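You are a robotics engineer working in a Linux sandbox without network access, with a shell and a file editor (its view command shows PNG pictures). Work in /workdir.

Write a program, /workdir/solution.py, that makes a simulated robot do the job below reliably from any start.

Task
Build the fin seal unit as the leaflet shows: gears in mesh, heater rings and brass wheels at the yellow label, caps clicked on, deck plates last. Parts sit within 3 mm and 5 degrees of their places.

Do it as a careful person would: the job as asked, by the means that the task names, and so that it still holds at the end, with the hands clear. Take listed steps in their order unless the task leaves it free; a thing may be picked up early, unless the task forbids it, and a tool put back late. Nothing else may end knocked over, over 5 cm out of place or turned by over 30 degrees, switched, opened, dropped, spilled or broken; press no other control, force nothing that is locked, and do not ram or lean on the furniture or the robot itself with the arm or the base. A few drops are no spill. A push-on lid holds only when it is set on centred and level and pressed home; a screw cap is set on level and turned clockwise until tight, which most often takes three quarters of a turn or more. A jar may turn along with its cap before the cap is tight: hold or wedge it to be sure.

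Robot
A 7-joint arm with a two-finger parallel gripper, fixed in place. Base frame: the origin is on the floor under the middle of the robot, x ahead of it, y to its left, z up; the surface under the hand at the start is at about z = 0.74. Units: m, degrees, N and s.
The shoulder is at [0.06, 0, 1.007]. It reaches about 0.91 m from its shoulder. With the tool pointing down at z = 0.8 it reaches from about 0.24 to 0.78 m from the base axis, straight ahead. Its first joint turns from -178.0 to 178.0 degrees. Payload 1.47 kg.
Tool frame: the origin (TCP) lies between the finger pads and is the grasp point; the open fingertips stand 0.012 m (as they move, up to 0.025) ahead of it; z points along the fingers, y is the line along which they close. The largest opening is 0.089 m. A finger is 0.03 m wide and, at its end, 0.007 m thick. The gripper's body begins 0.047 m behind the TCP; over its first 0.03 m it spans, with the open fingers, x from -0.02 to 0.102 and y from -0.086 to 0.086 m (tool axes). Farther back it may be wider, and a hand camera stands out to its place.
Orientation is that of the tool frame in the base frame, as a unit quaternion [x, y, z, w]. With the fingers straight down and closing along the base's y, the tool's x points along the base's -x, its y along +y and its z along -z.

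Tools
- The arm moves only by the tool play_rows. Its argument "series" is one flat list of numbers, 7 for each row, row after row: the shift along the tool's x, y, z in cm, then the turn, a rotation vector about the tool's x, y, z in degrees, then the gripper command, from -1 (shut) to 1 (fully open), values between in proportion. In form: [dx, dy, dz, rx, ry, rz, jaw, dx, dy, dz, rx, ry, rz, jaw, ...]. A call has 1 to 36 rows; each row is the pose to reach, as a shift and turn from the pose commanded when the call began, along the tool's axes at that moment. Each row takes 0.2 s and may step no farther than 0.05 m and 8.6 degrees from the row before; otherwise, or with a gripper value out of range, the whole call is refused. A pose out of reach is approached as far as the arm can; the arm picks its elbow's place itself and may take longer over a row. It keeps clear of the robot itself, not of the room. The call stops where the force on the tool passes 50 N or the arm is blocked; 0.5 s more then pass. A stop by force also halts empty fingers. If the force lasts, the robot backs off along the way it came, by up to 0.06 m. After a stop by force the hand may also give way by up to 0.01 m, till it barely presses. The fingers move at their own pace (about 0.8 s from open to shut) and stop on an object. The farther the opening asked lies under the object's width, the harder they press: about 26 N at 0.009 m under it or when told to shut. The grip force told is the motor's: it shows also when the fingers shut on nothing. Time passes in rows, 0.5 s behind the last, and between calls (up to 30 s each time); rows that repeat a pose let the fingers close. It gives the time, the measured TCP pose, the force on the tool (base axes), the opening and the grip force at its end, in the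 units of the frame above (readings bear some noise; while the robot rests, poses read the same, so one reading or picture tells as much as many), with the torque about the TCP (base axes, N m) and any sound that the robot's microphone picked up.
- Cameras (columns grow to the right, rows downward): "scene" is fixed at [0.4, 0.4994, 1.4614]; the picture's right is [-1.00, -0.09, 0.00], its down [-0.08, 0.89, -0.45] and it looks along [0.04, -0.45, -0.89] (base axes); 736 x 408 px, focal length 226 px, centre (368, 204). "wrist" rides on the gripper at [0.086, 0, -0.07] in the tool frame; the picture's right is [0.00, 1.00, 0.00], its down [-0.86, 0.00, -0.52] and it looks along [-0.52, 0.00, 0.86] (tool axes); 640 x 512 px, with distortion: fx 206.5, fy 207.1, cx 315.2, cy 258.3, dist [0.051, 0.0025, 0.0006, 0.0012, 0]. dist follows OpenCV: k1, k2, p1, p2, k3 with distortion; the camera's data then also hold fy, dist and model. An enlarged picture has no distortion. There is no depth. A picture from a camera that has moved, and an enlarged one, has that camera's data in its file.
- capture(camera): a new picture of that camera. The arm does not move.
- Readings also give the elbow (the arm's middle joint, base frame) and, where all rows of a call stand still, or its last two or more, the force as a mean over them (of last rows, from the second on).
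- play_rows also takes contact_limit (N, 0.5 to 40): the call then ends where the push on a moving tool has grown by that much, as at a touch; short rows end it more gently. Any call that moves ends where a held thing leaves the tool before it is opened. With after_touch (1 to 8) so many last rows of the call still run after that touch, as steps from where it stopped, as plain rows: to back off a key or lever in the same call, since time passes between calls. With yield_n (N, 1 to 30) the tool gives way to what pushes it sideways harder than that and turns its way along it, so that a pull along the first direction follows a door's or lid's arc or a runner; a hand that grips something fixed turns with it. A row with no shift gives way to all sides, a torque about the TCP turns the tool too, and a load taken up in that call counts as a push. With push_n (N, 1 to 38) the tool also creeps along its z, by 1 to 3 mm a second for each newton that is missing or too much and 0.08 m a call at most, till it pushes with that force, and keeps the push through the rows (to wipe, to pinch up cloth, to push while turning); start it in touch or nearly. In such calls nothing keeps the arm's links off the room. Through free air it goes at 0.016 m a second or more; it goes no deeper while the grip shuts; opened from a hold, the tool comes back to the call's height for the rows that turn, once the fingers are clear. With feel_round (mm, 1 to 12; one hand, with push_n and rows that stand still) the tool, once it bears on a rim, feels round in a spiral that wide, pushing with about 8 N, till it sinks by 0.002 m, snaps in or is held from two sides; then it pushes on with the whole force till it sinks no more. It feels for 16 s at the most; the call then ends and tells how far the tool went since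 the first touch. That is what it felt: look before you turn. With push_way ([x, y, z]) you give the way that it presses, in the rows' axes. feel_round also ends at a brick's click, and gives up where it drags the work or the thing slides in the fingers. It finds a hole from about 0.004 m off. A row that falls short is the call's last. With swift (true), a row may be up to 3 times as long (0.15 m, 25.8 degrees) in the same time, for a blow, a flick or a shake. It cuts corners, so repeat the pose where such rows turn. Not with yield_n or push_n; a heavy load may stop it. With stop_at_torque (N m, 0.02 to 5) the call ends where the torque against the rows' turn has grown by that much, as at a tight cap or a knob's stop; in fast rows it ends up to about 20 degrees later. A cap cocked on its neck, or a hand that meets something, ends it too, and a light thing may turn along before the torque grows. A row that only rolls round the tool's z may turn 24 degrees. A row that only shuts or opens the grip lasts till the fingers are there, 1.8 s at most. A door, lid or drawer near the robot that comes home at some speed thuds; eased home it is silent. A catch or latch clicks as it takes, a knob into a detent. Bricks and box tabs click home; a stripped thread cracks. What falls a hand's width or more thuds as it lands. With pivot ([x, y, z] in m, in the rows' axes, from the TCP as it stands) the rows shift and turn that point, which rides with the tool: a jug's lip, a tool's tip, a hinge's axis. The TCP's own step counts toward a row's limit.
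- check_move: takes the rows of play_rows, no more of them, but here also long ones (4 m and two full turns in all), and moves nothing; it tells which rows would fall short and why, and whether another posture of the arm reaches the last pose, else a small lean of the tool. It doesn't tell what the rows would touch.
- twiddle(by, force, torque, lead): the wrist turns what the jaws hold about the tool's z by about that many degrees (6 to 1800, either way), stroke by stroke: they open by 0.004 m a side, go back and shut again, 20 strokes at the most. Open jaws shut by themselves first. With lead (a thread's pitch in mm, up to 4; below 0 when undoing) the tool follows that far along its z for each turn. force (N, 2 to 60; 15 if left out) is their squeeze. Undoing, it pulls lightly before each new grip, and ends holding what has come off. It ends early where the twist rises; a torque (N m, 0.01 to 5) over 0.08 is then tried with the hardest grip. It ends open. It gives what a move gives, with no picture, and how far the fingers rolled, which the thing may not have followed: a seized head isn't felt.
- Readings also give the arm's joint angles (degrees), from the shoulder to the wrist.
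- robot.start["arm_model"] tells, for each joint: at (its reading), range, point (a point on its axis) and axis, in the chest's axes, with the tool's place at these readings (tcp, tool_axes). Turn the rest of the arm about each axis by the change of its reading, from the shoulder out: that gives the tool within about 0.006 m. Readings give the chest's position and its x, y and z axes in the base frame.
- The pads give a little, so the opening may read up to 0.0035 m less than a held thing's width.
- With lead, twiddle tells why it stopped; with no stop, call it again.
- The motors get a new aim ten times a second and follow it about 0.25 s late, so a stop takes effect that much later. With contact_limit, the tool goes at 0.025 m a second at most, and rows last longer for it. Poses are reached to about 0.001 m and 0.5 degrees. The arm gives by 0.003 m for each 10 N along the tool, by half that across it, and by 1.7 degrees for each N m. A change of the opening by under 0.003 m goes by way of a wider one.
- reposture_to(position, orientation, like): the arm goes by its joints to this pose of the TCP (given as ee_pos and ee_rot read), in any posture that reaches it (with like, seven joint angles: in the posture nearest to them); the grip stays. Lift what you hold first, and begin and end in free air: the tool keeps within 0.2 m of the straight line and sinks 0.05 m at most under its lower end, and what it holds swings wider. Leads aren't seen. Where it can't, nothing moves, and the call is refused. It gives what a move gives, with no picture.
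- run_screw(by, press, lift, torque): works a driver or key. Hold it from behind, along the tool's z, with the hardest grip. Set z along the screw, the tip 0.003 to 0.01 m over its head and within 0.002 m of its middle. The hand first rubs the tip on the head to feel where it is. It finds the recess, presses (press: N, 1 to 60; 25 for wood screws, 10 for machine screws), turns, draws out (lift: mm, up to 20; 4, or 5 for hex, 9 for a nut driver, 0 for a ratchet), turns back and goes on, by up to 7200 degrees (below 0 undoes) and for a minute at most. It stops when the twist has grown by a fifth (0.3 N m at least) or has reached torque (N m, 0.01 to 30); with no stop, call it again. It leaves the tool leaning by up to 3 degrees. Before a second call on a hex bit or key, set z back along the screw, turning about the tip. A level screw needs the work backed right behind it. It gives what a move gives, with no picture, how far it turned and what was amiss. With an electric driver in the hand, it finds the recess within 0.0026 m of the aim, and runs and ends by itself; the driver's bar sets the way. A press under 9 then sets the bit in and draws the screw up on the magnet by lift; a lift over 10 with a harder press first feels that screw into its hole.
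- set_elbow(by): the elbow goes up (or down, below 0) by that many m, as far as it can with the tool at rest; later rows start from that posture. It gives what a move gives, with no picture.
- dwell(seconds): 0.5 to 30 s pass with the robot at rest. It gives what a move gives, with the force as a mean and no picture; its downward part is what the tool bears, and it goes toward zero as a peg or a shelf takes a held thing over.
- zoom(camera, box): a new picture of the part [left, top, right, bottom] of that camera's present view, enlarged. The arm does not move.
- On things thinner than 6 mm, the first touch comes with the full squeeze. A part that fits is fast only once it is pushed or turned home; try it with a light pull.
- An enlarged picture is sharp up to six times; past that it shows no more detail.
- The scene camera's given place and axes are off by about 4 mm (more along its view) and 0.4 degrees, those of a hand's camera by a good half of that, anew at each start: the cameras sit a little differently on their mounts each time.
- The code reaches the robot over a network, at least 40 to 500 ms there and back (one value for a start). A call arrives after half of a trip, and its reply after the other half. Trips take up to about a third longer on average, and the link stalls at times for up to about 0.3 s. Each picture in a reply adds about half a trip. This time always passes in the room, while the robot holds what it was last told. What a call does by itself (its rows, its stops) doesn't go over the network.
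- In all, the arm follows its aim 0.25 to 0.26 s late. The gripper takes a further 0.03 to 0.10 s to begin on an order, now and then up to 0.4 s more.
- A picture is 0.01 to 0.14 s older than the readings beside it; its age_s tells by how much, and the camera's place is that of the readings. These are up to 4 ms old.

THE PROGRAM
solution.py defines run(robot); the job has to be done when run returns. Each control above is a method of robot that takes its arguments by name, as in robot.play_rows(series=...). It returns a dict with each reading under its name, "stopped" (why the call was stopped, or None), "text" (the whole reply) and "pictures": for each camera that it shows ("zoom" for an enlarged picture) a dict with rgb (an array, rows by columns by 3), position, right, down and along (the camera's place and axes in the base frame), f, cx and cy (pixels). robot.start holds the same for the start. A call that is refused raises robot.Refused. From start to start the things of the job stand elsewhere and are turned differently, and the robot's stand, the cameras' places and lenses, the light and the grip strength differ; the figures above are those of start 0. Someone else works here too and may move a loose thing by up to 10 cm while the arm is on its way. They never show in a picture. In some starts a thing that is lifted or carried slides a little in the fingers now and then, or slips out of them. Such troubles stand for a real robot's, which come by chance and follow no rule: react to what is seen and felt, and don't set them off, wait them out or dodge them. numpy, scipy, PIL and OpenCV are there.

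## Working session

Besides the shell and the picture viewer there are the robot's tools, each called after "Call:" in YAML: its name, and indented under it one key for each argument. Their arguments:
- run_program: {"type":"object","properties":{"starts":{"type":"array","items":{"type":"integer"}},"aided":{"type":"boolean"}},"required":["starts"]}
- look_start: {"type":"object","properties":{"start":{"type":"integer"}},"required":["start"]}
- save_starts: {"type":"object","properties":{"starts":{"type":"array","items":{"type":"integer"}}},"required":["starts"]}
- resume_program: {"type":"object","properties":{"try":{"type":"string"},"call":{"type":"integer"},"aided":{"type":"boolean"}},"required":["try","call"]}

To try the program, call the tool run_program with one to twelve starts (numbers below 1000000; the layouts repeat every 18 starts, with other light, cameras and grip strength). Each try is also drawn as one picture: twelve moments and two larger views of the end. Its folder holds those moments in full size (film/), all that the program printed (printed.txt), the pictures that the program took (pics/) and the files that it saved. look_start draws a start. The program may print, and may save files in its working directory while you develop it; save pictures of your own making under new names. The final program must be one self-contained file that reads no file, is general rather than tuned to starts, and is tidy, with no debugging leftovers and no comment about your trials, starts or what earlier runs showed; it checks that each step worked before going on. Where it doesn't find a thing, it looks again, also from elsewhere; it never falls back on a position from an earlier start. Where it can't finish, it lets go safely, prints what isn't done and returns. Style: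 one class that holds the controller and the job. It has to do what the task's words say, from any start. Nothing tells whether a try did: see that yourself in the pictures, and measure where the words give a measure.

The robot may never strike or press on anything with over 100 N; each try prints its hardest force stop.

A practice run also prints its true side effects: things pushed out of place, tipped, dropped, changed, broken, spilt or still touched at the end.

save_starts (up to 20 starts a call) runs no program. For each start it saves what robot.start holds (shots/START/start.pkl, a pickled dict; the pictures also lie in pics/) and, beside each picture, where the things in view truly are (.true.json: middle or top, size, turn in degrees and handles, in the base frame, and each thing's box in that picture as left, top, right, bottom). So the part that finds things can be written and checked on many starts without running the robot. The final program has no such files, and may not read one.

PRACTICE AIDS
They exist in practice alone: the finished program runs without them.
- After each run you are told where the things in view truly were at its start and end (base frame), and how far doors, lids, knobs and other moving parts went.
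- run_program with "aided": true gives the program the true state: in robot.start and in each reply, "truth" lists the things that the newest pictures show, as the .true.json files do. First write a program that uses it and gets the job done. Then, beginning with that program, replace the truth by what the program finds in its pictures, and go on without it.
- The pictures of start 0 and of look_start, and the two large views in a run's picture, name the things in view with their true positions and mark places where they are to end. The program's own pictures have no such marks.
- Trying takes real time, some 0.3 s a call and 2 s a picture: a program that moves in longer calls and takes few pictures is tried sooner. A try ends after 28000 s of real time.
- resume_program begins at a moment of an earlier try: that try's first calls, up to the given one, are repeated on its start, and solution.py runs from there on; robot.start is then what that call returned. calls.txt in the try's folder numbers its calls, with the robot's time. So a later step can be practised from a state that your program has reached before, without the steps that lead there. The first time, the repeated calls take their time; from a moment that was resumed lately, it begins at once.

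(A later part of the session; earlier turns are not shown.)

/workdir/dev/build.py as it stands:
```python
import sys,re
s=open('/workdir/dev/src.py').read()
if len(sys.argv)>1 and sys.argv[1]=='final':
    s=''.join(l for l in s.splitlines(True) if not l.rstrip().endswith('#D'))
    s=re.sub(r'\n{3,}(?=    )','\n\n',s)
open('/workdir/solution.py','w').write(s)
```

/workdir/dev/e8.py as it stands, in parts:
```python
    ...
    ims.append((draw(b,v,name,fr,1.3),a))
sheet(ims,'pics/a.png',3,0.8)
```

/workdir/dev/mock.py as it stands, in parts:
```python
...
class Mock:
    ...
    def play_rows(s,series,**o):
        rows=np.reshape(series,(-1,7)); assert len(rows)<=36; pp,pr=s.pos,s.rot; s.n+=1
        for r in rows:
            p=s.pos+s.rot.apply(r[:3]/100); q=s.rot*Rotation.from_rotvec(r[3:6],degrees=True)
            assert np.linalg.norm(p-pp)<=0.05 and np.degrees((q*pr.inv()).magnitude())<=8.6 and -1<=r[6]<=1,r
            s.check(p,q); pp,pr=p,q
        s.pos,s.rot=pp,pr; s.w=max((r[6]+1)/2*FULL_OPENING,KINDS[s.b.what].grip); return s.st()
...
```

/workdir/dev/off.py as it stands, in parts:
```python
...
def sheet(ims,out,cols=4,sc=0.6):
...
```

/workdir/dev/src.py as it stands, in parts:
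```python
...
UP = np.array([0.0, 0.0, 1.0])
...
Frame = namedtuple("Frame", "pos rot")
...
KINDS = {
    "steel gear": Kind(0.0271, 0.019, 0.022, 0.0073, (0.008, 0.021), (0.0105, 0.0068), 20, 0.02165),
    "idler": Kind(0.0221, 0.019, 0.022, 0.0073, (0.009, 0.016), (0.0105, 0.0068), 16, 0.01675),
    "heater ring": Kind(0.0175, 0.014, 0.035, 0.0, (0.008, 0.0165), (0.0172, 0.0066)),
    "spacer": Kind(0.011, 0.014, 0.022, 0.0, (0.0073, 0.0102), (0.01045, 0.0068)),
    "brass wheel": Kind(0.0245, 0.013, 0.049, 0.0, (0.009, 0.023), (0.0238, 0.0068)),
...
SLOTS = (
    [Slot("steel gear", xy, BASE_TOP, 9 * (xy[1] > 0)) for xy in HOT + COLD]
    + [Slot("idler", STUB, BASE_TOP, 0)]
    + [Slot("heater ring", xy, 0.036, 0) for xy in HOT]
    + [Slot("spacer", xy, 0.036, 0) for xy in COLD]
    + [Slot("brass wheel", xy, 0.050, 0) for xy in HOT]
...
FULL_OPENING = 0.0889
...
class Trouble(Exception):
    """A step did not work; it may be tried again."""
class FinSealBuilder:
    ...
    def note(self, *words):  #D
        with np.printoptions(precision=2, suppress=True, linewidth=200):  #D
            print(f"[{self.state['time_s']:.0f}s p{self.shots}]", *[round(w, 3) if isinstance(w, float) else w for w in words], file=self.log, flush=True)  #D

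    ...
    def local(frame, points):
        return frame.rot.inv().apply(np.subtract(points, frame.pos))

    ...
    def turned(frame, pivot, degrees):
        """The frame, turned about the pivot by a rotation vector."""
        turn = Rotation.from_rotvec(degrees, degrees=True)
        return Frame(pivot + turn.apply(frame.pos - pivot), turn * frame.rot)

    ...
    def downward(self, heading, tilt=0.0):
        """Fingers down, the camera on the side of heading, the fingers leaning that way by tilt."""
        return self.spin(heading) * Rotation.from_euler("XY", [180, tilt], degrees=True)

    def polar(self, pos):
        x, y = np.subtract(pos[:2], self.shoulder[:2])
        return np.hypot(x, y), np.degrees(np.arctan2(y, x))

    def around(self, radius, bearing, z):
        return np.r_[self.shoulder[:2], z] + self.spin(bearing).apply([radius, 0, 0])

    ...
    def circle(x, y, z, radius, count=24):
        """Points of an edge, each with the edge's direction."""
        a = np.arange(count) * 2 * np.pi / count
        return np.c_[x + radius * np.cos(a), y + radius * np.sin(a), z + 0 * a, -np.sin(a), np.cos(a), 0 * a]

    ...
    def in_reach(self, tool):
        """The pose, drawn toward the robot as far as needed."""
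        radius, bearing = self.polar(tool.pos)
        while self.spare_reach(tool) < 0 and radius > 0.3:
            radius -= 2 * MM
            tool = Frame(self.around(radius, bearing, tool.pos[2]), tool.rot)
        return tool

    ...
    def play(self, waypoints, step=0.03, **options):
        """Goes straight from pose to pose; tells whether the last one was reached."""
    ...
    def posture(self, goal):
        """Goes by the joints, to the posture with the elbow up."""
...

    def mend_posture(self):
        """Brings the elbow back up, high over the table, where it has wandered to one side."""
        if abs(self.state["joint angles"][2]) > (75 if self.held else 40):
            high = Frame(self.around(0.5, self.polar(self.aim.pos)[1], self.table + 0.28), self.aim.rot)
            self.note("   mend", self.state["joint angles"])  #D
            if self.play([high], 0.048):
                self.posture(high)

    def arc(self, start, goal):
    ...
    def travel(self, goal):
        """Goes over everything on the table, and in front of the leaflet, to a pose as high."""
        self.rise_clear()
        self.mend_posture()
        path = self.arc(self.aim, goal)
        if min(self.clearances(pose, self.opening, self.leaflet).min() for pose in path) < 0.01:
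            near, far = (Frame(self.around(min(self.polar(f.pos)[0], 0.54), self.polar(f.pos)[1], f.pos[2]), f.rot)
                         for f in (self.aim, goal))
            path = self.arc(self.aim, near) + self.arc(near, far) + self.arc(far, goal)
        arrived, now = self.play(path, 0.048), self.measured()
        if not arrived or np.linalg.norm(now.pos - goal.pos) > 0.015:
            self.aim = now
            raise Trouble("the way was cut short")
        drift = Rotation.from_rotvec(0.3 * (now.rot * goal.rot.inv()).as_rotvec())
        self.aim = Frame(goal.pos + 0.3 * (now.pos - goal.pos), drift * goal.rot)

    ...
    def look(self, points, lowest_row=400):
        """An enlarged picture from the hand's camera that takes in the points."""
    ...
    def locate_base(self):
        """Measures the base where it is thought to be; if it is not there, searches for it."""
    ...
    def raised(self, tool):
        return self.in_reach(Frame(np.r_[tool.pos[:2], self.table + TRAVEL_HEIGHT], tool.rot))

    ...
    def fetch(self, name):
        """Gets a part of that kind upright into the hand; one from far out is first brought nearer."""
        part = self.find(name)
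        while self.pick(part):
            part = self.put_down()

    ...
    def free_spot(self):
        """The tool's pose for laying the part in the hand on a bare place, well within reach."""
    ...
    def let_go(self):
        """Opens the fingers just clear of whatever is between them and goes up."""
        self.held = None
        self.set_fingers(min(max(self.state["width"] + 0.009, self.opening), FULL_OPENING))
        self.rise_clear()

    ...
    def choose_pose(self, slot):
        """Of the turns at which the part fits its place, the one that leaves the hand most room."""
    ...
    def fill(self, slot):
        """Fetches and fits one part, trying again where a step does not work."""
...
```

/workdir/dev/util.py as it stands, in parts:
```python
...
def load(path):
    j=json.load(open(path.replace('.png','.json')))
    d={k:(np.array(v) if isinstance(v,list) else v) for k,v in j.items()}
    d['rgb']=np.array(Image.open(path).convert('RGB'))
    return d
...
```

```bash
cd /workdir; python3 - <<'E'
s=open('dev/src.py').read()
def rep(a,b,n=1):
    global s
    assert s.count(a)==n,(a,s.count(a))
    s=s.replace(a,b)
rep('''    def mend_posture(self):
        """Brings the elbow back up, high over the table, where it has wandered to one side."""
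        if abs(self.state["joint angles"][2]) > (75 if self.held else 40):
            high = Frame(self.around(0.5, self.polar(self.aim.pos)[1], self.table + 0.28), self.aim.rot)
            self.note("   mend", self.state["joint angles"])  #D
            if self.play([high], 0.048):
                self.posture(high)
''','''    def mend_posture(self):
        """Brings an elbow that has wandered to one side back up, high over the table."""
        high = Frame(self.around(0.5, self.polar(self.aim.pos)[1], self.table + 0.28), self.aim.rot)
        self.note("   mend", self.state["joint angles"])  #D
        if self.play([high], 0.048):
            self.posture(high)
''')
rep('''        self.mend_posture()
        path = self.arc''','''        if abs(self.state["joint angles"][2]) > (75 if self.held else 40):
            self.mend_posture()
        path = self.arc''')
rep('''        if not arrived or np.linalg.norm(now.pos - goal.pos) > 0.015:
            self.aim = now
            raise Trouble("the way was cut short")
''','''        if not arrived or np.linalg.norm(now.pos - goal.pos) > 0.015:
            self.mend_posture()
            raise Trouble("the way was cut short")
''')
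open('dev/src.py','w').write(s)
E
cat > dev/exp_drop.py <<'E'


class Exp(FinSealBuilder):
    def views(self, point, tag):
        import pickle
        bearing = self.polar(point)[1]
        for turn, tilt, sight in ((135, 0, 0.1), (45, 0, 0.1), (-45, 0, 0.1), (-135, 0, 0.1), (90, 0, -0.45)):
            rot = self.downward(bearing + turn, tilt)
            way = self.eye_axes.T @ [0, sight - 0.2 * (sight > 0), 1]
            way /= np.linalg.norm(way)
            goal = self.in_reach(Frame(point + 0.03 * UP - rot.apply(self.eye + 0.32 * way), rot))
            self.travel(goal)
            pts = point + self.circle(0, 0, 0.02, 0.17)[:, :3]
            self.tag = tag
            self.look(pts, 330)
        r = self.robot.capture(camera="wrist")
        pickle.dump(r.get("truth"), open(f"t{self.shots:03d}_{tag}.pkl", "wb"))

    def keep(self, tag, picture, **more):
        super().keep(self.tag if tag == "views" else tag, picture, tone=self.tone, loose=[(p["name"], tuple(p["frame"]), p["score"]) for p in self.loose], **more)

    def build(self):
        seed = int(abs(self.lens["f"] * 1000 + self.aim.pos[0] * 1e5)) % 100000
        rng = np.random.default_rng(seed)
        stage = int(rng.choice([0, 2, 3, 4, 5, 6, 7, 8, 9, 11, 12, 13, 14, 15, 16, 17]))
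        print("stage", stage)
        self.locate_base()
        for slot in SLOTS[:stage]:
            self.note("==", slot)
            self.fill(slot)
        self.opening = FULL_OPENING
        self.views(self.base.pos, "ref")
        rest = list(SLOTS[stage:])
        order = [rest[0]] + [rest[1:][i] for i in rng.permutation(len(rest) - 1)]
        for n, slot in enumerate(order[:7]):
            try:
                self.fetch(slot.name)
                unit = n in (0, 3)
                if unit:
                    goal = self.raised(self.choose_pose(slot))
                    off = rng.normal(0, 0.025, 3) * [1, 1, 0]
                    goal = Frame(goal.pos + off, goal.rot)
                else:
                    goal = self.raised(self.free_spot())
                    goal = self.turned(goal, goal.pos, goal.rot.apply([0, rng.uniform(-25, 25), 0]))
                a = rng.uniform(0, 2 * np.pi)
                v = np.array([np.cos(a), np.sin(a), 0]) * rng.uniform(0, 0.04)
                self.travel(Frame(goal.pos - 3 * v, goal.rot))
                self.held = None
                series = []
                for i in range(1, 5):
                    w = -1 if i < 2 else 2 * (KINDS[slot.name].grip + 0.006) / FULL_OPENING - 1
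                    series += [*100 * self.local(self.aim, self.aim.pos + i * v), 0, 0, 0, w]
                self.state = self.robot.play_rows(series=[float(x) for x in series])
                self.aim = Frame(self.aim.pos + 4 * v, self.aim.rot)
                self.opening = FULL_OPENING
                self.note("DROP", slot.name, unit, goal.pos * 1000, self.state.get("heard"))
                self.views(self.base.pos if unit else np.r_[goal.pos[:2], self.table], ("unit_" if unit else "table_") + slot.name.replace(" ", ""))
            except (Trouble, self.robot.Refused) as t:
                self.note("TROUBLE", t)
                try:
                    self.let_go()
                except Trouble:
                    pass


def run(robot):
    Exp(robot).build()
E
cat > dev/bx.sh <<'E'
#!/bin/bash
cd /workdir; python3 dev/build.py; cat dev/$1 >> solution.py; python3 -c "import ast;ast.parse(open('solution.py').read())"
E
chmod +x dev/bx.sh; dev/bx.sh exp_drop.py; python3 dev/mock.py 0,9 2>&1 | tail -5
```

```text
0 19 grasp [-0.3 -0.1] place [2.8 2.8] pd 1 {'reach': (np.float64(10.9), 'idler'), 'leaf': (np.float64(19.4), 'cap'), 'turn': (np.float64(22.9), 'cap'), 'rmin': (np.float64(333.1), 'deck plate')} 9
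9 19 grasp [-0.4 -0.3] place [2.5 2.6] pd 4 {'reach': (np.float64(0.3), 'idler'), 'leaf': (np.float64(1000.0), 'cap'), 'turn': (np.float64(4.8), 'cap'), 'rmin': (np.float64(400.0), 'deck plate')} 10
```

Call:
run_program:
  starts: [1000,1001,1002,1003,1004,1005,1006,1007,1008,1009,1010,1011]
  aided: true

```text
start 1000: the program ran to its end; ended at 900 s after 501 calls; force stops 0; side effects: none; picture: runs/014_start1000/film.png
truly, at the start (base frame, m): fin seal base middle [0.639, -0.012, 0.783], turned 82.0 degrees; steel gear middle [0.416, 0.196, 0.749], turned 106.0 degrees; plain spacer middle [0.386, 0.274, 0.747], turned 20.0 degrees; green pulling wheel middle [0.406, -0.27, 0.746], turned -47.0 degrees; steel gear middle [0.462, 0.408, 0.749], turned -105.0 degrees; plain spacer middle [0.501, 0.245, 0.747], turned -143.0 degrees; green pulling wheel middle [0.527, -0.197, 0.746], turned -79.0 degrees; steel gear middle [0.571, 0.195, 0.749], turned 66.0 degrees; heater ring middle [0.386, -0.422, 0.747], turned -122.0 degrees; brass sealing wheel middle [0.458, -0.357, 0.746], turned 72.0 degrees; steel gear middle [0.599, 0.35, 0.749], turned 30.0 degrees; heater ring middle [0.533, -0.398, 0.747], turned -73.0 degrees; brass sealing wheel middle [0.607, -0.358, 0.746], turned -22.0 degrees; nylon idler gear middle [0.648, 0.169, 0.749], turned 91.0 degrees; deck plate middle [0.383, -0.007, 0.75], turned -94.0 degrees; deck plate middle [0.49, -0.009, 0.75], turned -92.0 degrees
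truly, at the end (base frame, m): fin seal base middle [0.639, -0.012, 0.783], turned 82.0 degrees; steel gear middle [0.608, -0.053, 0.766], turned 63.0 degrees; plain spacer middle [0.607, -0.053, 0.783], turned -30.0 degrees; green pulling wheel middle [0.728, -0.068, 0.746], turned 148.0 degrees; steel gear middle [0.67, 0.03, 0.766], turned -162.0 degrees; green pulling wheel middle [0.567, -0.313, 0.746], turned -93.0 degrees; steel gear middle [0.62, 0.037, 0.766], turned 98.0 degrees; brass sealing wheel middle [0.621, 0.037, 0.796], turned -174.0 degrees; steel gear middle [0.657, -0.059, 0.766], turned 1.0 degrees; brass sealing wheel middle [0.67, 0.029, 0.796], turned 60.0 degrees; nylon idler gear middle [0.614, -0.008, 0.766], turned 53.0 degrees; deck plate middle [0.344, 0.344, 0.75], turned -22.0 degrees; deck plate middle [0.465, 0.472, 0.75], turned -44.0 degrees; shaft cap middle [0.504, 0.367, 0.747], turned -156.0 degrees; shaft cap middle [0.61, -0.25, 0.747], turned 178.0 degrees; shaft cap middle [0.603, 0.046, 0.81], turned -133.0 degrees
stage 11
idler: the idler is not where it was seen

start 1001: the program ran to its end; ended at 416 s after 248 calls; force stops 0; side effects: none; picture: runs/014_start1001/film.png
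truly, at the start (base frame, m): fin seal base middle [0.622, -0.109, 0.783], turned -92.0 degrees; steel gear middle [0.382, 0.099, 0.749], turned -29.0 degrees; plain spacer middle [0.422, 0.239, 0.747], turned 28.0 degrees; green pulling wheel middle [0.461, -0.291, 0.746], turned -19.0 degrees; steel gear middle [0.335, 0.218, 0.749], turned -50.0 degrees; plain spacer middle [0.766, 0.226, 0.747], turned -6.0 degrees; green pulling wheel middle [0.53, -0.288, 0.746], turned -92.0 degrees; steel gear middle [0.558, 0.076, 0.749], turned -79.0 degrees; heater ring middle [0.421, -0.524, 0.747], turned -89.0 degrees; brass sealing wheel middle [0.375, -0.346, 0.746], turned -39.0 degrees; steel gear middle [0.557, 0.182, 0.749], turned -72.0 degrees; heater ring middle [0.549, -0.472, 0.747], turned 81.0 degrees; brass sealing wheel middle [0.466, -0.376, 0.746], turned 49.0 degrees; nylon idler gear middle [0.709, 0.147, 0.749], turned -155.0 degrees; deck plate middle [0.399, -0.114, 0.75], turned -91.0 degrees; deck plate middle [0.475, -0.081, 0.75], turned -88.0 degrees
truly, at the end (base frame, m): green pulling wheel middle [0.461, -0.291, 0.746], turned -19.0 degrees; heater ring middle [0.421, -0.524, 0.747], turned -89.0 degrees; brass sealing wheel middle [0.401, -0.447, 0.746], turned -40.0 degrees; brass sealing wheel middle [0.466, -0.376, 0.746], turned 49.0 degrees; deck plate middle [0.399, -0.114, 0.75], turned -91.0 degrees; deck plate middle [0.515, 0.368, 0.75], turned -40.0 degrees; shaft cap middle [0.661, -0.321, 0.747], turned -73.0 degrees; shaft cap middle [0.608, -0.37, 0.747], turned 5.0 degrees
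stage 0

start 1002: the program ran to its end; ended at 914 s after 573 calls; force stops 0; side effects: none; picture: runs/014_start1002/film.png
truly, at the start (base frame, m): fin seal base middle [0.699, -0.207, 0.783], turned 88.0 degrees; steel gear middle [0.464, 0.052, 0.749], turned -38.0 degrees; plain spacer middle [0.69, 0.171, 0.747], turned -162.0 degrees; green pulling wheel middle [0.433, -0.337, 0.746], turned -16.0 degrees; steel gear middle [0.462, 0.207, 0.749], turned 108.0 degrees; plain spacer middle [0.51, 0.314, 0.747], turned 116.0 degrees; green pulling wheel middle [0.58, -0.35, 0.746], turned -90.0 degrees; steel gear middle [0.693, -0.014, 0.749], turned -157.0 degrees; heater ring middle [0.522, -0.61, 0.747], turned 143.0 degrees; brass sealing wheel middle [0.503, -0.471, 0.746], turned -157.0 degrees; steel gear middle [0.581, 0.09, 0.749], turned -92.0 degrees; heater ring middle [0.573, -0.419, 0.747], turned 73.0 degrees; brass sealing wheel middle [0.507, -0.332, 0.746], turned -82.0 degrees; nylon idler gear middle [0.653, 0.111, 0.749], turned -103.0 degrees; deck plate middle [0.427, -0.148, 0.75], turned -88.0 degrees; deck plate middle [0.54, -0.157, 0.75], turned -97.0 degrees
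truly, at the end (base frame, m): fin seal base middle [0.699, -0.207, 0.783], turned 88.0 degrees; steel gear middle [0.672, -0.251, 0.766], turned -63.0 degrees; plain spacer middle [0.722, -0.253, 0.783], turned -175.0 degrees; green pulling wheel middle [0.587, -0.246, 0.746], turned -171.0 degrees; steel gear middle [0.725, -0.163, 0.766], turned 52.0 degrees; plain spacer middle [0.672, -0.251, 0.783], turned 42.0 degrees; green pulling wheel middle [0.529, -0.171, 0.758], turned -135.0 degrees; steel gear middle [0.722, -0.253, 0.766], turned -167.0 degrees; heater ring middle [0.725, -0.163, 0.783], turned -132.0 degrees; brass sealing wheel middle [0.675, -0.161, 0.796], turned -6.0 degrees; steel gear middle [0.675, -0.161, 0.766], turned -118.0 degrees; heater ring middle [0.675, -0.161, 0.783], turned 56.0 degrees; brass sealing wheel middle [0.725, -0.163, 0.796], turned -98.0 degrees; nylon idler gear middle [0.674, -0.206, 0.766], turned -114.0 degrees; deck plate middle [0.557, 0.096, 0.75], turned -59.0 degrees; deck plate middle [0.541, -0.157, 0.75], turned -97.0 degrees
stage 11
spacer: the spacer slipped out of the fingers
brass wheel: the brass wheel is not where it was seen

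start 1003: the program ran to its end; ended at 638 s after 358 calls; force stops 0; side effects: fin wheel on the floor; picture: runs/014_start1003/film.png
truly, at the start (base frame, m): fin seal base middle [0.696, -0.074, 0.783], turned -94.0 degrees; steel gear middle [0.506, 0.173, 0.749], turned 46.0 degrees; plain spacer middle [0.69, 0.216, 0.747], turned 171.0 degrees; green pulling wheel middle [0.505, -0.226, 0.746], turned 109.0 degrees; steel gear middle [0.471, 0.301, 0.749], turned -105.0 degrees; plain spacer middle [0.572, 0.455, 0.747], turned -84.0 degrees; green pulling wheel middle [0.642, -0.282, 0.746], turned -107.0 degrees; steel gear middle [0.62, 0.172, 0.749], turned -93.0 degrees; heater ring middle [0.569, -0.53, 0.747], turned -38.0 degrees; brass sealing wheel middle [0.519, -0.413, 0.746], turned -127.0 degrees; steel gear middle [0.606, 0.299, 0.749], turned 146.0 degrees; heater ring middle [0.684, -0.444, 0.747], turned 162.0 degrees; brass sealing wheel middle [0.61, -0.369, 0.746], turned -68.0 degrees; nylon idler gear middle [0.677, 0.106, 0.749], turned -180.0 degrees; deck plate middle [0.491, -0.011, 0.75], turned -95.0 degrees; deck plate middle [0.576, -0.05, 0.75], turned -90.0 degrees
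truly, at the end (base frame, m): fin seal base middle [0.696, -0.074, 0.783], turned -94.0 degrees; steel gear middle [0.743, -0.004, 0.77], turned -43.0 degrees; plain spacer middle [0.69, 0.216, 0.747], turned 171.0 degrees; green pulling wheel middle [0.5, -0.328, 0.746], turned 101.0 degrees; steel gear middle [0.718, -0.121, 0.766], turned -157.0 degrees; plain spacer middle [0.572, 0.455, 0.747], turned -84.0 degrees; steel gear middle [0.668, -0.118, 0.766], turned -112.0 degrees; heater ring middle [0.569, -0.53, 0.747], turned -38.0 degrees; brass sealing wheel middle [0.519, -0.413, 0.746], turned -127.0 degrees; steel gear middle [0.673, -0.028, 0.766], turned 122.0 degrees; heater ring middle [0.684, -0.444, 0.747], turned 162.0 degrees; brass sealing wheel middle [0.61, -0.369, 0.746], turned -68.0 degrees; nylon idler gear middle [0.677, 0.106, 0.749], turned -180.0 degrees; deck plate middle [0.491, -0.011, 0.75], turned -95.0 degrees; deck plate middle [0.576, -0.05, 0.75], turned -90.0 degrees; shaft cap middle [0.674, 0.28, 0.747], turned -62.0 degrees
stage 3

start 1004: the program ran to its end; ended at 1083 s after 552 calls; force stops 0; side effects: none; picture: runs/014_start1004/film.png
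truly, at the start (base frame, m): fin seal base middle [0.591, -0.118, 0.783], turned -92.0 degrees; steel gear middle [0.394, 0.091, 0.749], turned -119.0 degrees; plain spacer middle [0.667, 0.197, 0.747], turned 116.0 degrees; green pulling wheel middle [0.444, -0.367, 0.746], turned -71.0 degrees; steel gear middle [0.41, 0.225, 0.749], turned -109.0 degrees; plain spacer middle [0.619, 0.053, 0.747], turned 39.0 degrees; green pulling wheel middle [0.526, -0.295, 0.746], turned -86.0 degrees; steel gear middle [0.513, 0.097, 0.749], turned -109.0 degrees; heater ring middle [0.428, -0.618, 0.747], turned 111.0 degrees; brass sealing wheel middle [0.413, -0.475, 0.746], turned 53.0 degrees; steel gear middle [0.503, 0.194, 0.749], turned -115.0 degrees; heater ring middle [0.57, -0.452, 0.747], turned 58.0 degrees; brass sealing wheel middle [0.541, -0.369, 0.746], turned -83.0 degrees; nylon idler gear middle [0.669, 0.131, 0.749], turned -70.0 degrees; deck plate middle [0.379, -0.162, 0.75], turned -87.0 degrees; deck plate middle [0.467, -0.122, 0.75], turned -89.0 degrees
truly, at the end (base frame, m): fin seal base middle [0.591, -0.118, 0.783], turned -92.0 degrees; steel gear middle [0.615, -0.164, 0.766], turned -136.0 degrees; green pulling wheel middle [0.617, -0.074, 0.796], turned 37.0 degrees; steel gear middle [0.565, -0.162, 0.766], turned -147.0 degrees; green pulling wheel middle [0.567, -0.072, 0.796], turned -99.0 degrees; steel gear middle [0.617, -0.073, 0.766], turned -100.0 degrees; brass sealing wheel middle [0.615, -0.164, 0.796], turned 16.0 degrees; steel gear middle [0.567, -0.072, 0.766], turned -145.0 degrees; brass sealing wheel middle [0.565, -0.162, 0.796], turned -103.0 degrees; deck plate middle [0.498, -0.188, 0.759], turned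 90.0 degrees; deck plate middle [0.537, 0.387, 0.75], turned -44.0 degrees; shaft cap middle [0.564, -0.162, 0.81], turned 33.0 degrees; shaft cap middle [0.492, 0.204, 0.747], turned -47.0 degrees; shaft cap middle [0.666, -0.382, 0.747], turned -52.0 degrees; shaft cap middle [0.536, -0.299, 0.751], turned -3.0 degrees
stage 14
steel gear: the steel gear slipped out of the fingers

start 1005: the program ran to its end; ended at 910 s after 530 calls; force stops 0; side effects: none; picture: runs/014_start1005/film.png
truly, at the start (base frame, m): fin seal base middle [0.613, -0.035, 0.783], turned -94.0 degrees; steel gear middle [0.419, 0.159, 0.749], turned -6.0 degrees; plain spacer middle [0.786, 0.305, 0.747], turned 60.0 degrees; green pulling wheel middle [0.494, -0.338, 0.746], turned 162.0 degrees; steel gear middle [0.411, 0.312, 0.749], turned -6.0 degrees; plain spacer middle [0.369, 0.239, 0.747], turned 36.0 degrees; green pulling wheel middle [0.58, -0.244, 0.746], turned -22.0 degrees; steel gear middle [0.517, 0.153, 0.749], turned -81.0 degrees; heater ring middle [0.575, -0.39, 0.747], turned -34.0 degrees; brass sealing wheel middle [0.402, -0.351, 0.746], turned -93.0 degrees; steel gear middle [0.549, 0.263, 0.749], turned 4.0 degrees; heater ring middle [0.698, -0.48, 0.747], turned 119.0 degrees; brass sealing wheel middle [0.654, -0.395, 0.746], turned -68.0 degrees; nylon idler gear middle [0.768, 0.123, 0.749], turned 24.0 degrees; deck plate middle [0.385, -0.015, 0.75], turned -94.0 degrees; deck plate middle [0.473, -0.066, 0.75], turned -91.0 degrees
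truly, at the end (base frame, m): fin seal base middle [0.613, -0.035, 0.783], turned -94.0 degrees; steel gear middle [0.592, 0.012, 0.766], turned -42.0 degrees; green pulling wheel middle [0.494, -0.338, 0.746], turned 162.0 degrees; steel gear middle [0.585, -0.078, 0.766], turned -59.0 degrees; steel gear middle [0.642, 0.008, 0.766], turned -120.0 degrees; brass sealing wheel middle [0.585, -0.078, 0.796], turned -107.0 degrees; steel gear middle [0.635, -0.081, 0.766], turned -31.0 degrees; heater ring middle [0.585, -0.078, 0.783], turned 10.0 degrees; brass sealing wheel middle [0.635, -0.082, 0.796], turned 43.0 degrees; deck plate middle [0.661, 0.27, 0.75], turned -58.0 degrees; shaft cap middle [0.685, -0.276, 0.751], turned 10.0 degrees; fin seal leaflet middle [0.859, -0.157, 0.873], turned -88.0 degrees
stage 11
steel gear: the steel gear is not between the fingers

start 1006: the program ran to its end; ended at 442 s after 273 calls; force stops 0; side effects: none; picture: runs/014_start1006/film.png
truly, at the start (base frame, m): fin seal base middle [0.613, -0.138, 0.783], turned -86.0 degrees; steel gear middle [0.43, 0.042, 0.749], turned -103.0 degrees; plain spacer middle [0.729, 0.016, 0.747], turned -116.0 degrees; green pulling wheel middle [0.46, -0.309, 0.746], turned -105.0 degrees; steel gear middle [0.435, 0.154, 0.749], turned -80.0 degrees; plain spacer middle [0.702, 0.108, 0.747], turned 80.0 degrees; green pulling wheel middle [0.552, -0.392, 0.746], turned -170.0 degrees; steel gear middle [0.547, 0.05, 0.749], turned -61.0 degrees; heater ring middle [0.487, -0.509, 0.747], turned -139.0 degrees; brass sealing wheel middle [0.429, -0.398, 0.746], turned -6.0 degrees; steel gear middle [0.602, 0.147, 0.749], turned 159.0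 degrees; brass sealing wheel middle [0.59, -0.473, 0.746], turned -148.0 degrees; nylon idler gear middle [0.641, 0.046, 0.749], turned 80.0 degrees; deck plate middle [0.392, -0.143, 0.75], turned -92.0 degrees; deck plate middle [0.482, -0.138, 0.75], turned -89.0 degrees; shaft cap middle [0.647, 0.212, 0.747], turned -171.0 degrees
truly, at the end (base frame, m): fin seal base middle [0.613, -0.138, 0.783], turned -86.0 degrees; steel gear middle [0.43, 0.042, 0.749], turned -103.0 degrees; plain spacer middle [0.731, -0.097, 0.747], turned -107.0 degrees; green pulling wheel middle [0.46, -0.309, 0.746], turned -105.0 degrees; steel gear middle [0.641, -0.181, 0.766], turned -130.0 degrees; plain spacer middle [0.702, 0.108, 0.747], turned 80.0 degrees; green pulling wheel middle [0.552, -0.392, 0.746], turned -170.0 degrees; steel gear middle [0.591, -0.185, 0.766], turned -50.0 degrees; heater ring middle [0.487, -0.509, 0.747], turned -139.0 degrees; brass sealing wheel middle [0.738, -0.191, 0.746], turned 163.0 degrees; steel gear middle [0.658, -0.066, 0.766], turned 144.0 degrees; brass sealing wheel middle [0.59, -0.473, 0.746], turned -148.0 degrees; nylon idler gear middle [0.614, 0.26, 0.749], turned 79.0 degrees; deck plate middle [0.578, 0.347, 0.75], turned -36.0 degrees; deck plate middle [0.494, 0.275, 0.75], turned -38.0 degrees; shaft cap middle [0.68, 0.17, 0.747], turned -171.0 degrees
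stage 2

start 1007: the program crashed; ended at 388 s after 183 calls; force stops 0; side effects: fin gear is still touched; picture: runs/014_start1007/film.png
truly, at the start (base frame, m): fin seal base middle [0.671, -0.163, 0.783], turned -94.0 degrees; steel gear middle [0.41, 0.114, 0.749], turned 147.0 degrees; plain spacer middle [0.647, 0.275, 0.747], turned -92.0 degrees; green pulling wheel middle [0.417, -0.253, 0.746], turned 90.0 degrees; steel gear middle [0.445, 0.244, 0.749], turned 6.0 degrees; plain spacer middle [0.375, 0.257, 0.747], turned 70.0 degrees; green pulling wheel middle [0.529, -0.283, 0.746], turned -23.0 degrees; steel gear middle [0.59, 0.057, 0.749], turned -103.0 degrees; heater ring middle [0.503, -0.514, 0.747], turned 20.0 degrees; brass sealing wheel middle [0.396, -0.41, 0.746], turned -29.0 degrees; steel gear middle [0.538, 0.198, 0.749], turned -120.0 degrees; heater ring middle [0.644, -0.544, 0.747], turned -155.0 degrees; brass sealing wheel middle [0.549, -0.384, 0.746], turned 46.0 degrees; nylon idler gear middle [0.71, 0.082, 0.749], turned -109.0 degrees; deck plate middle [0.379, -0.083, 0.75], turned -88.0 degrees; deck plate middle [0.508, -0.093, 0.75], turned -91.0 degrees
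truly, at the end (base frame, m): fin seal base middle [0.671, -0.163, 0.783], turned -94.0 degrees; steel gear middle [0.643, -0.207, 0.766], turned 121.0 degrees; green pulling wheel middle [0.417, -0.253, 0.746], turned 90.0 degrees; steel gear middle [0.693, -0.21, 0.766], turned 8.0 degrees; plain spacer middle [0.375, 0.257, 0.747], turned 70.0 degrees; green pulling wheel middle [0.529, -0.283, 0.746], turned -23.0 degrees; steel gear middle [0.693, -0.21, 0.786], turned -88.0 degrees; heater ring middle [0.503, -0.514, 0.747], turned 20.0 degrees; brass sealing wheel middle [0.396, -0.41, 0.746], turned -29.0 degrees; steel gear middle [0.538, 0.198, 0.749], turned -120.0 degrees; heater ring middle [0.644, -0.544, 0.747], turned -155.0 degrees; brass sealing wheel middle [0.549, -0.384, 0.746], turned 46.0 degrees; nylon idler gear middle [0.71, 0.082, 0.749], turned -109.0 degrees; deck plate middle [0.379, -0.083, 0.75], turned -88.0 degrees; deck plate middle [0.508, -0.093, 0.75], turned -91.0 degrees; shaft cap middle [0.614, -0.324, 0.747], turned -96.0 degrees
stage 11
steel gear: the steel gear slipped out of the fingers
steel gear: the steel gear does not go home
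steel gear: the steel gear does not go home
steel gear: the steel gear does not go home
Traceback (most recent call last):
  File "solution.py", line 1301, in run
    Exp(robot).build()
    ~~~~~~~~~~~~~~~~^^
  File "solution.py", line 1263, in build
    self.fill(slot)
    ~~~~~~~~~^^^^^^
  File "solution.py", line 1208, in fill
    raise Trouble(f"the {slot.name} could not be fitted")
<run_path>.Trouble: the steel gear could not be fitted

start 1008: the program ran to its end; ended at 502 s after 298 calls; force stops 0; side effects: none; picture: runs/014_start1008/film.png
truly, at the start (base frame, m): fin seal base middle [0.611, 0.106, 0.783], turned 92.0 degrees; steel gear middle [0.435, 0.3, 0.749], turned -90.0 degrees; plain spacer middle [0.514, 0.64, 0.747], turned -48.0 degrees; green pulling wheel middle [0.508, -0.161, 0.746], turned 45.0 degrees; steel gear middle [0.36, 0.308, 0.749], turned 96.0 degrees; plain spacer middle [0.378, 0.385, 0.747], turned 127.0 degrees; green pulling wheel middle [0.484, -0.077, 0.746], turned 20.0 degrees; steel gear middle [0.552, 0.301, 0.749], turned 168.0 degrees; heater ring middle [0.531, -0.416, 0.747], turned 105.0 degrees; brass sealing wheel middle [0.4, -0.195, 0.746], turned 85.0 degrees; steel gear middle [0.538, 0.409, 0.749], turned -45.0 degrees; heater ring middle [0.601, -0.184, 0.747], turned 82.0 degrees; brass sealing wheel middle [0.603, -0.112, 0.746], turned 139.0 degrees; nylon idler gear middle [0.69, 0.287, 0.749], turned -78.0 degrees; deck plate middle [0.393, 0.115, 0.75], turned -81.0 degrees; deck plate middle [0.476, 0.1, 0.75], turned -90.0 degrees
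truly, at the end (base frame, m): fin seal base middle [0.611, 0.106, 0.783], turned 92.0 degrees; steel gear middle [0.638, 0.062, 0.766], turned -127.0 degrees; green pulling wheel middle [0.508, -0.161, 0.746], turned 45.0 degrees; plain spacer middle [0.341, 0.408, 0.75], turned 59.0 degrees; green pulling wheel middle [0.509, -0.274, 0.746], turned -112.0 degrees; steel gear middle [0.585, 0.151, 0.766], turned 154.0 degrees; heater ring middle [0.531, -0.416, 0.747], turned 105.0 degrees; steel gear middle [0.616, 0.095, 0.78], turned -70.0 degrees; heater ring middle [0.601, -0.184, 0.747], turned 82.0 degrees; brass sealing wheel middle [0.603, -0.112, 0.746], turned 139.0 degrees; deck plate middle [0.393, 0.115, 0.75], turned -81.0 degrees; deck plate middle [0.476, 0.1, 0.75], turned -90.0 degrees
stage 3

start 1009: the program ran to its end; ended at 670 s after 427 calls; force stops 0; side effects: none; picture: runs/014_start1009/film.png
truly, at the start (base frame, m): fin seal base middle [0.6, -0.05, 0.783], turned -90.0 degrees; steel gear middle [0.439, 0.155, 0.749], turned -126.0 degrees; plain spacer middle [0.558, 0.366, 0.747], turned 157.0 degrees; green pulling wheel middle [0.431, -0.213, 0.746], turned 178.0 degrees; steel gear middle [0.432, 0.255, 0.749], turned -91.0 degrees; plain spacer middle [0.708, 0.202, 0.747], turned -45.0 degrees; green pulling wheel middle [0.553, -0.255, 0.746], turned -165.0 degrees; steel gear middle [0.552, 0.135, 0.749], turned 80.0 degrees; heater ring middle [0.381, -0.454, 0.747], turned 171.0 degrees; brass sealing wheel middle [0.412, -0.317, 0.746], turned -90.0 degrees; steel gear middle [0.535, 0.242, 0.749], turned -169.0 degrees; heater ring middle [0.448, -0.491, 0.747], turned -88.0 degrees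; brass sealing wheel middle [0.567, -0.331, 0.746], turned -107.0 degrees; nylon idler gear middle [0.718, 0.096, 0.749], turned 115.0 degrees; deck plate middle [0.387, -0.05, 0.75], turned -88.0 degrees; deck plate middle [0.476, -0.05, 0.75], turned -90.0 degrees
truly, at the end (base frame, m): fin seal base middle [0.6, -0.05, 0.783], turned -90.0 degrees; steel gear middle [0.575, -0.095, 0.766], turned -163.0 degrees; plain spacer middle [0.575, -0.005, 0.783], turned 116.0 degrees; green pulling wheel middle [0.665, -0.337, 0.746], turned -178.0 degrees; steel gear middle [0.575, -0.005, 0.766], turned -127.0 degrees; plain spacer middle [0.755, -0.043, 0.75], turned -150.0 degrees; green pulling wheel middle [0.52, -0.067, 0.765], turned -58.0 degrees; steel gear middle [0.625, -0.005, 0.766], turned 63.0 degrees; heater ring middle [0.575, -0.095, 0.783], turned -95.0 degrees; brass sealing wheel middle [0.412, -0.317, 0.746], turned -90.0 degrees; steel gear middle [0.625, -0.096, 0.766], turned 152.0 degrees; heater ring middle [0.625, -0.095, 0.783], turned 15.0 degrees; brass sealing wheel middle [0.578, -0.415, 0.746], turned -116.0 degrees; nylon idler gear middle [0.625, -0.051, 0.766], turned 116.0 degrees; deck plate middle [0.387, -0.05, 0.75], turned -88.0 degrees; deck plate middle [0.475, -0.051, 0.75], turned -90.0 degrees
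stage 8

start 1010: the program ran to its end; ended at 449 s after 243 calls; force stops 0; side effects: fin deck on the floor; fin wheel was dropped, not set down; fin wheel was dropped, not set down; fin deck was dropped, not set down; picture: runs/014_start1010/film.png
truly, at the start (base frame, m): fin seal base middle [0.673, -0.122, 0.783], turned -99.0 degrees; steel gear middle [0.463, 0.053, 0.749], turned -109.0 degrees; plain spacer middle [0.413, 0.224, 0.747], turned -32.0 degrees; green pulling wheel middle [0.404, -0.341, 0.746], turned 179.0 degrees; steel gear middle [0.485, 0.196, 0.749], turned 28.0 degrees; plain spacer middle [0.439, 0.338, 0.747], turned 59.0 degrees; green pulling wheel middle [0.582, -0.314, 0.746], turned -16.0 degrees; steel gear middle [0.593, 0.07, 0.749], turned -51.0 degrees; heater ring middle [0.448, -0.496, 0.747], turned -88.0 degrees; brass sealing wheel middle [0.491, -0.34, 0.746], turned -89.0 degrees; steel gear middle [0.611, 0.229, 0.749], turned -44.0 degrees; heater ring middle [0.642, -0.476, 0.747], turned -78.0 degrees; brass sealing wheel middle [0.494, -0.418, 0.746], turned -129.0 degrees; nylon idler gear middle [0.685, 0.073, 0.749], turned 140.0 degrees; deck plate middle [0.448, -0.159, 0.75], turned -91.0 degrees; deck plate middle [0.532, -0.131, 0.75], turned -93.0 degrees
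truly, at the end (base frame, m): fin seal base middle [0.673, -0.122, 0.783], turned -99.0 degrees; steel gear middle [0.703, -0.049, 0.771], turned 88.0 degrees; plain spacer middle [0.413, 0.224, 0.747], turned -32.0 degrees; green pulling wheel middle [0.399, -0.378, 0.746], turned 178.0 degrees; steel gear middle [0.691, -0.17, 0.766], turned -18.0 degrees; plain spacer middle [0.42, 0.459, 0.747], turned -65.0 degrees; heater ring middle [0.448, -0.496, 0.747], turned -88.0 degrees; brass sealing wheel middle [0.568, 0.294, 0.746], turned -18.0 degrees; steel gear middle [0.611, 0.229, 0.749], turned -44.0 degrees; nylon idler gear middle [0.685, 0.073, 0.749], turned 140.0 degrees; deck plate middle [0.207, 0.514, 0.01], turned 158.0 degrees; deck plate middle [0.661, -0.142, 0.824], turned -100.0 degrees; shaft cap middle [0.701, 0.17, 0.747], turned -137.0 degrees; shaft cap middle [0.708, 0.262, 0.747], turned -31.0 degrees
stage 2

start 1011: the program ran to its end; ended at 908 s after 535 calls; force stops 0; side effects: none; picture: runs/014_start1011/film.png
truly, at the start (base frame, m): fin seal base middle [0.589, 0.306, 0.783], turned 125.0 degrees; steel gear middle [0.303, 0.313, 0.749], turned 68.0 degrees; plain spacer middle [0.16, 0.571, 0.747], turned -103.0 degrees; green pulling wheel middle [0.615, 0.001, 0.746], turned 40.0 degrees; steel gear middle [0.2, 0.474, 0.749], turned 109.0 degrees; plain spacer middle [0.461, 0.407, 0.747], turned 61.0 degrees; green pulling wheel middle [0.648, 0.107, 0.746], turned -43.0 degrees; steel gear middle [0.373, 0.381, 0.749], turned -34.0 degrees; heater ring middle [0.731, -0.215, 0.747], turned -112.0 degrees; brass sealing wheel middle [0.681, -0.064, 0.746], turned 71.0 degrees;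 steel gear middle [0.306, 0.511, 0.749], turned 27.0 degrees; heater ring middle [0.789, -0.071, 0.747], turned -50.0 degrees; brass sealing wheel middle [0.708, 0.036, 0.746], turned 101.0 degrees; nylon idler gear middle [0.42, 0.45, 0.749], turned 26.0 degrees; deck plate middle [0.442, 0.093, 0.75], turned -45.0 degrees; deck plate middle [0.496, 0.147, 0.75], turned -41.0 degrees
truly, at the end (base frame, m): fin seal base middle [0.589, 0.306, 0.783], turned 125.0 degrees; steel gear middle [0.543, 0.329, 0.766], turned 61.0 degrees; green pulling wheel middle [0.595, 0.255, 0.796], turned -3.0 degrees; steel gear middle [0.595, 0.255, 0.766], turned 63.0 degrees; green pulling wheel middle [0.635, 0.283, 0.796], turned -63.0 degrees; steel gear middle [0.635, 0.284, 0.766], turned -55.0 degrees; brass sealing wheel middle [0.543, 0.329, 0.796], turned -164.0 degrees; steel gear middle [0.584, 0.357, 0.766], turned 3.0 degrees; brass sealing wheel middle [0.584, 0.357, 0.796], turned 97.0 degrees; nylon idler gear middle [0.569, 0.292, 0.766], turned 13.0 degrees; deck plate middle [0.473, 0.312, 0.758], turned -55.0 degrees; shaft cap middle [0.473, 0.514, 0.747], turned 131.0 degrees; shaft cap middle [0.543, 0.329, 0.81], turned 179.0 degrees; shaft cap middle [0.639, 0.228, 0.764], turned -43.0 degrees; shaft cap middle [0.584, 0.357, 0.81], turned 52.0 degrees; fin seal leaflet middle [0.853, 0.405, 0.873], turned -50.0 degrees
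stage 15
brass wheel: the brass wheel slipped out of the fingers
```

```bash
cd /workdir; cat > dev/sh2.py <<'E'
from off import *
# sh2.py kind(unit|table) viewindex cols scale
kind,vi=sys.argv[1],int(sys.argv[2]); ims=[]
for r in sorted(glob.glob('runs/014_*')):
    fs=sorted(glob.glob(f'{r}/v*_{kind}_*.pkl'))
    for f in fs[vi::5]:
        ims.append((pickle.load(open(f,'rb'))['picture']['rgb'],r[-4:]+' '+os.path.basename(f)[:-4].replace(kind+'_','')))
print(len(ims)); a,b=(int(x) for x in sys.argv[5].split('-')) if len(sys.argv)>5 else (0,99)
sheet(ims[a:b],'pics/a.png',int(sys.argv[3]),float(sys.argv[4]))
E
python3 dev/sh2.py unit 1 5 0.6; grep -h -B3 -A6 "slipped" runs/014_start1007/log.txt | grep -v "^ee_\|^wrist\|^moment\|^joint\|^elbow\|^chest" | cut -c1-200 | head -30
```

```text
21
stopped in row 16: the held thing left the tool; the commanded pose is now the measured one
[110s p21] TROUBLE the steel gear slipped out of the fingers
[117s p22] sight [('brass', 0.97, 550, -383), ('brass', 0.47, 527, -286), ('brass', 0.43, 505, -190), ('green', 0.93, 529, -283), ('cap', 0.96, 614, -325)]
[126s p23] sight [('brass', 0.55, 528, -284), ('brass', 0.55, 529, -284), ('brass', 0.55, 528, -283), ('brass', 0.54, 529, -283), ('brass', 0.55, 530, -283), ('brass', 0.55, 529, -281), ('brass', 0.43
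[126s p23] grasp way [-110.    0.] rating 7.744 r 0.533
[130s p24] sight [('steel', 0.99, 590, 58)]
[130s p24] grasp way [-110.    0.] rating 7.8 r 0.533
[136s p25] measured steel gear 0.969 [590.17  57.38 739.41] 4.931 moved [ 0.06 -0.72  0.  ]
```

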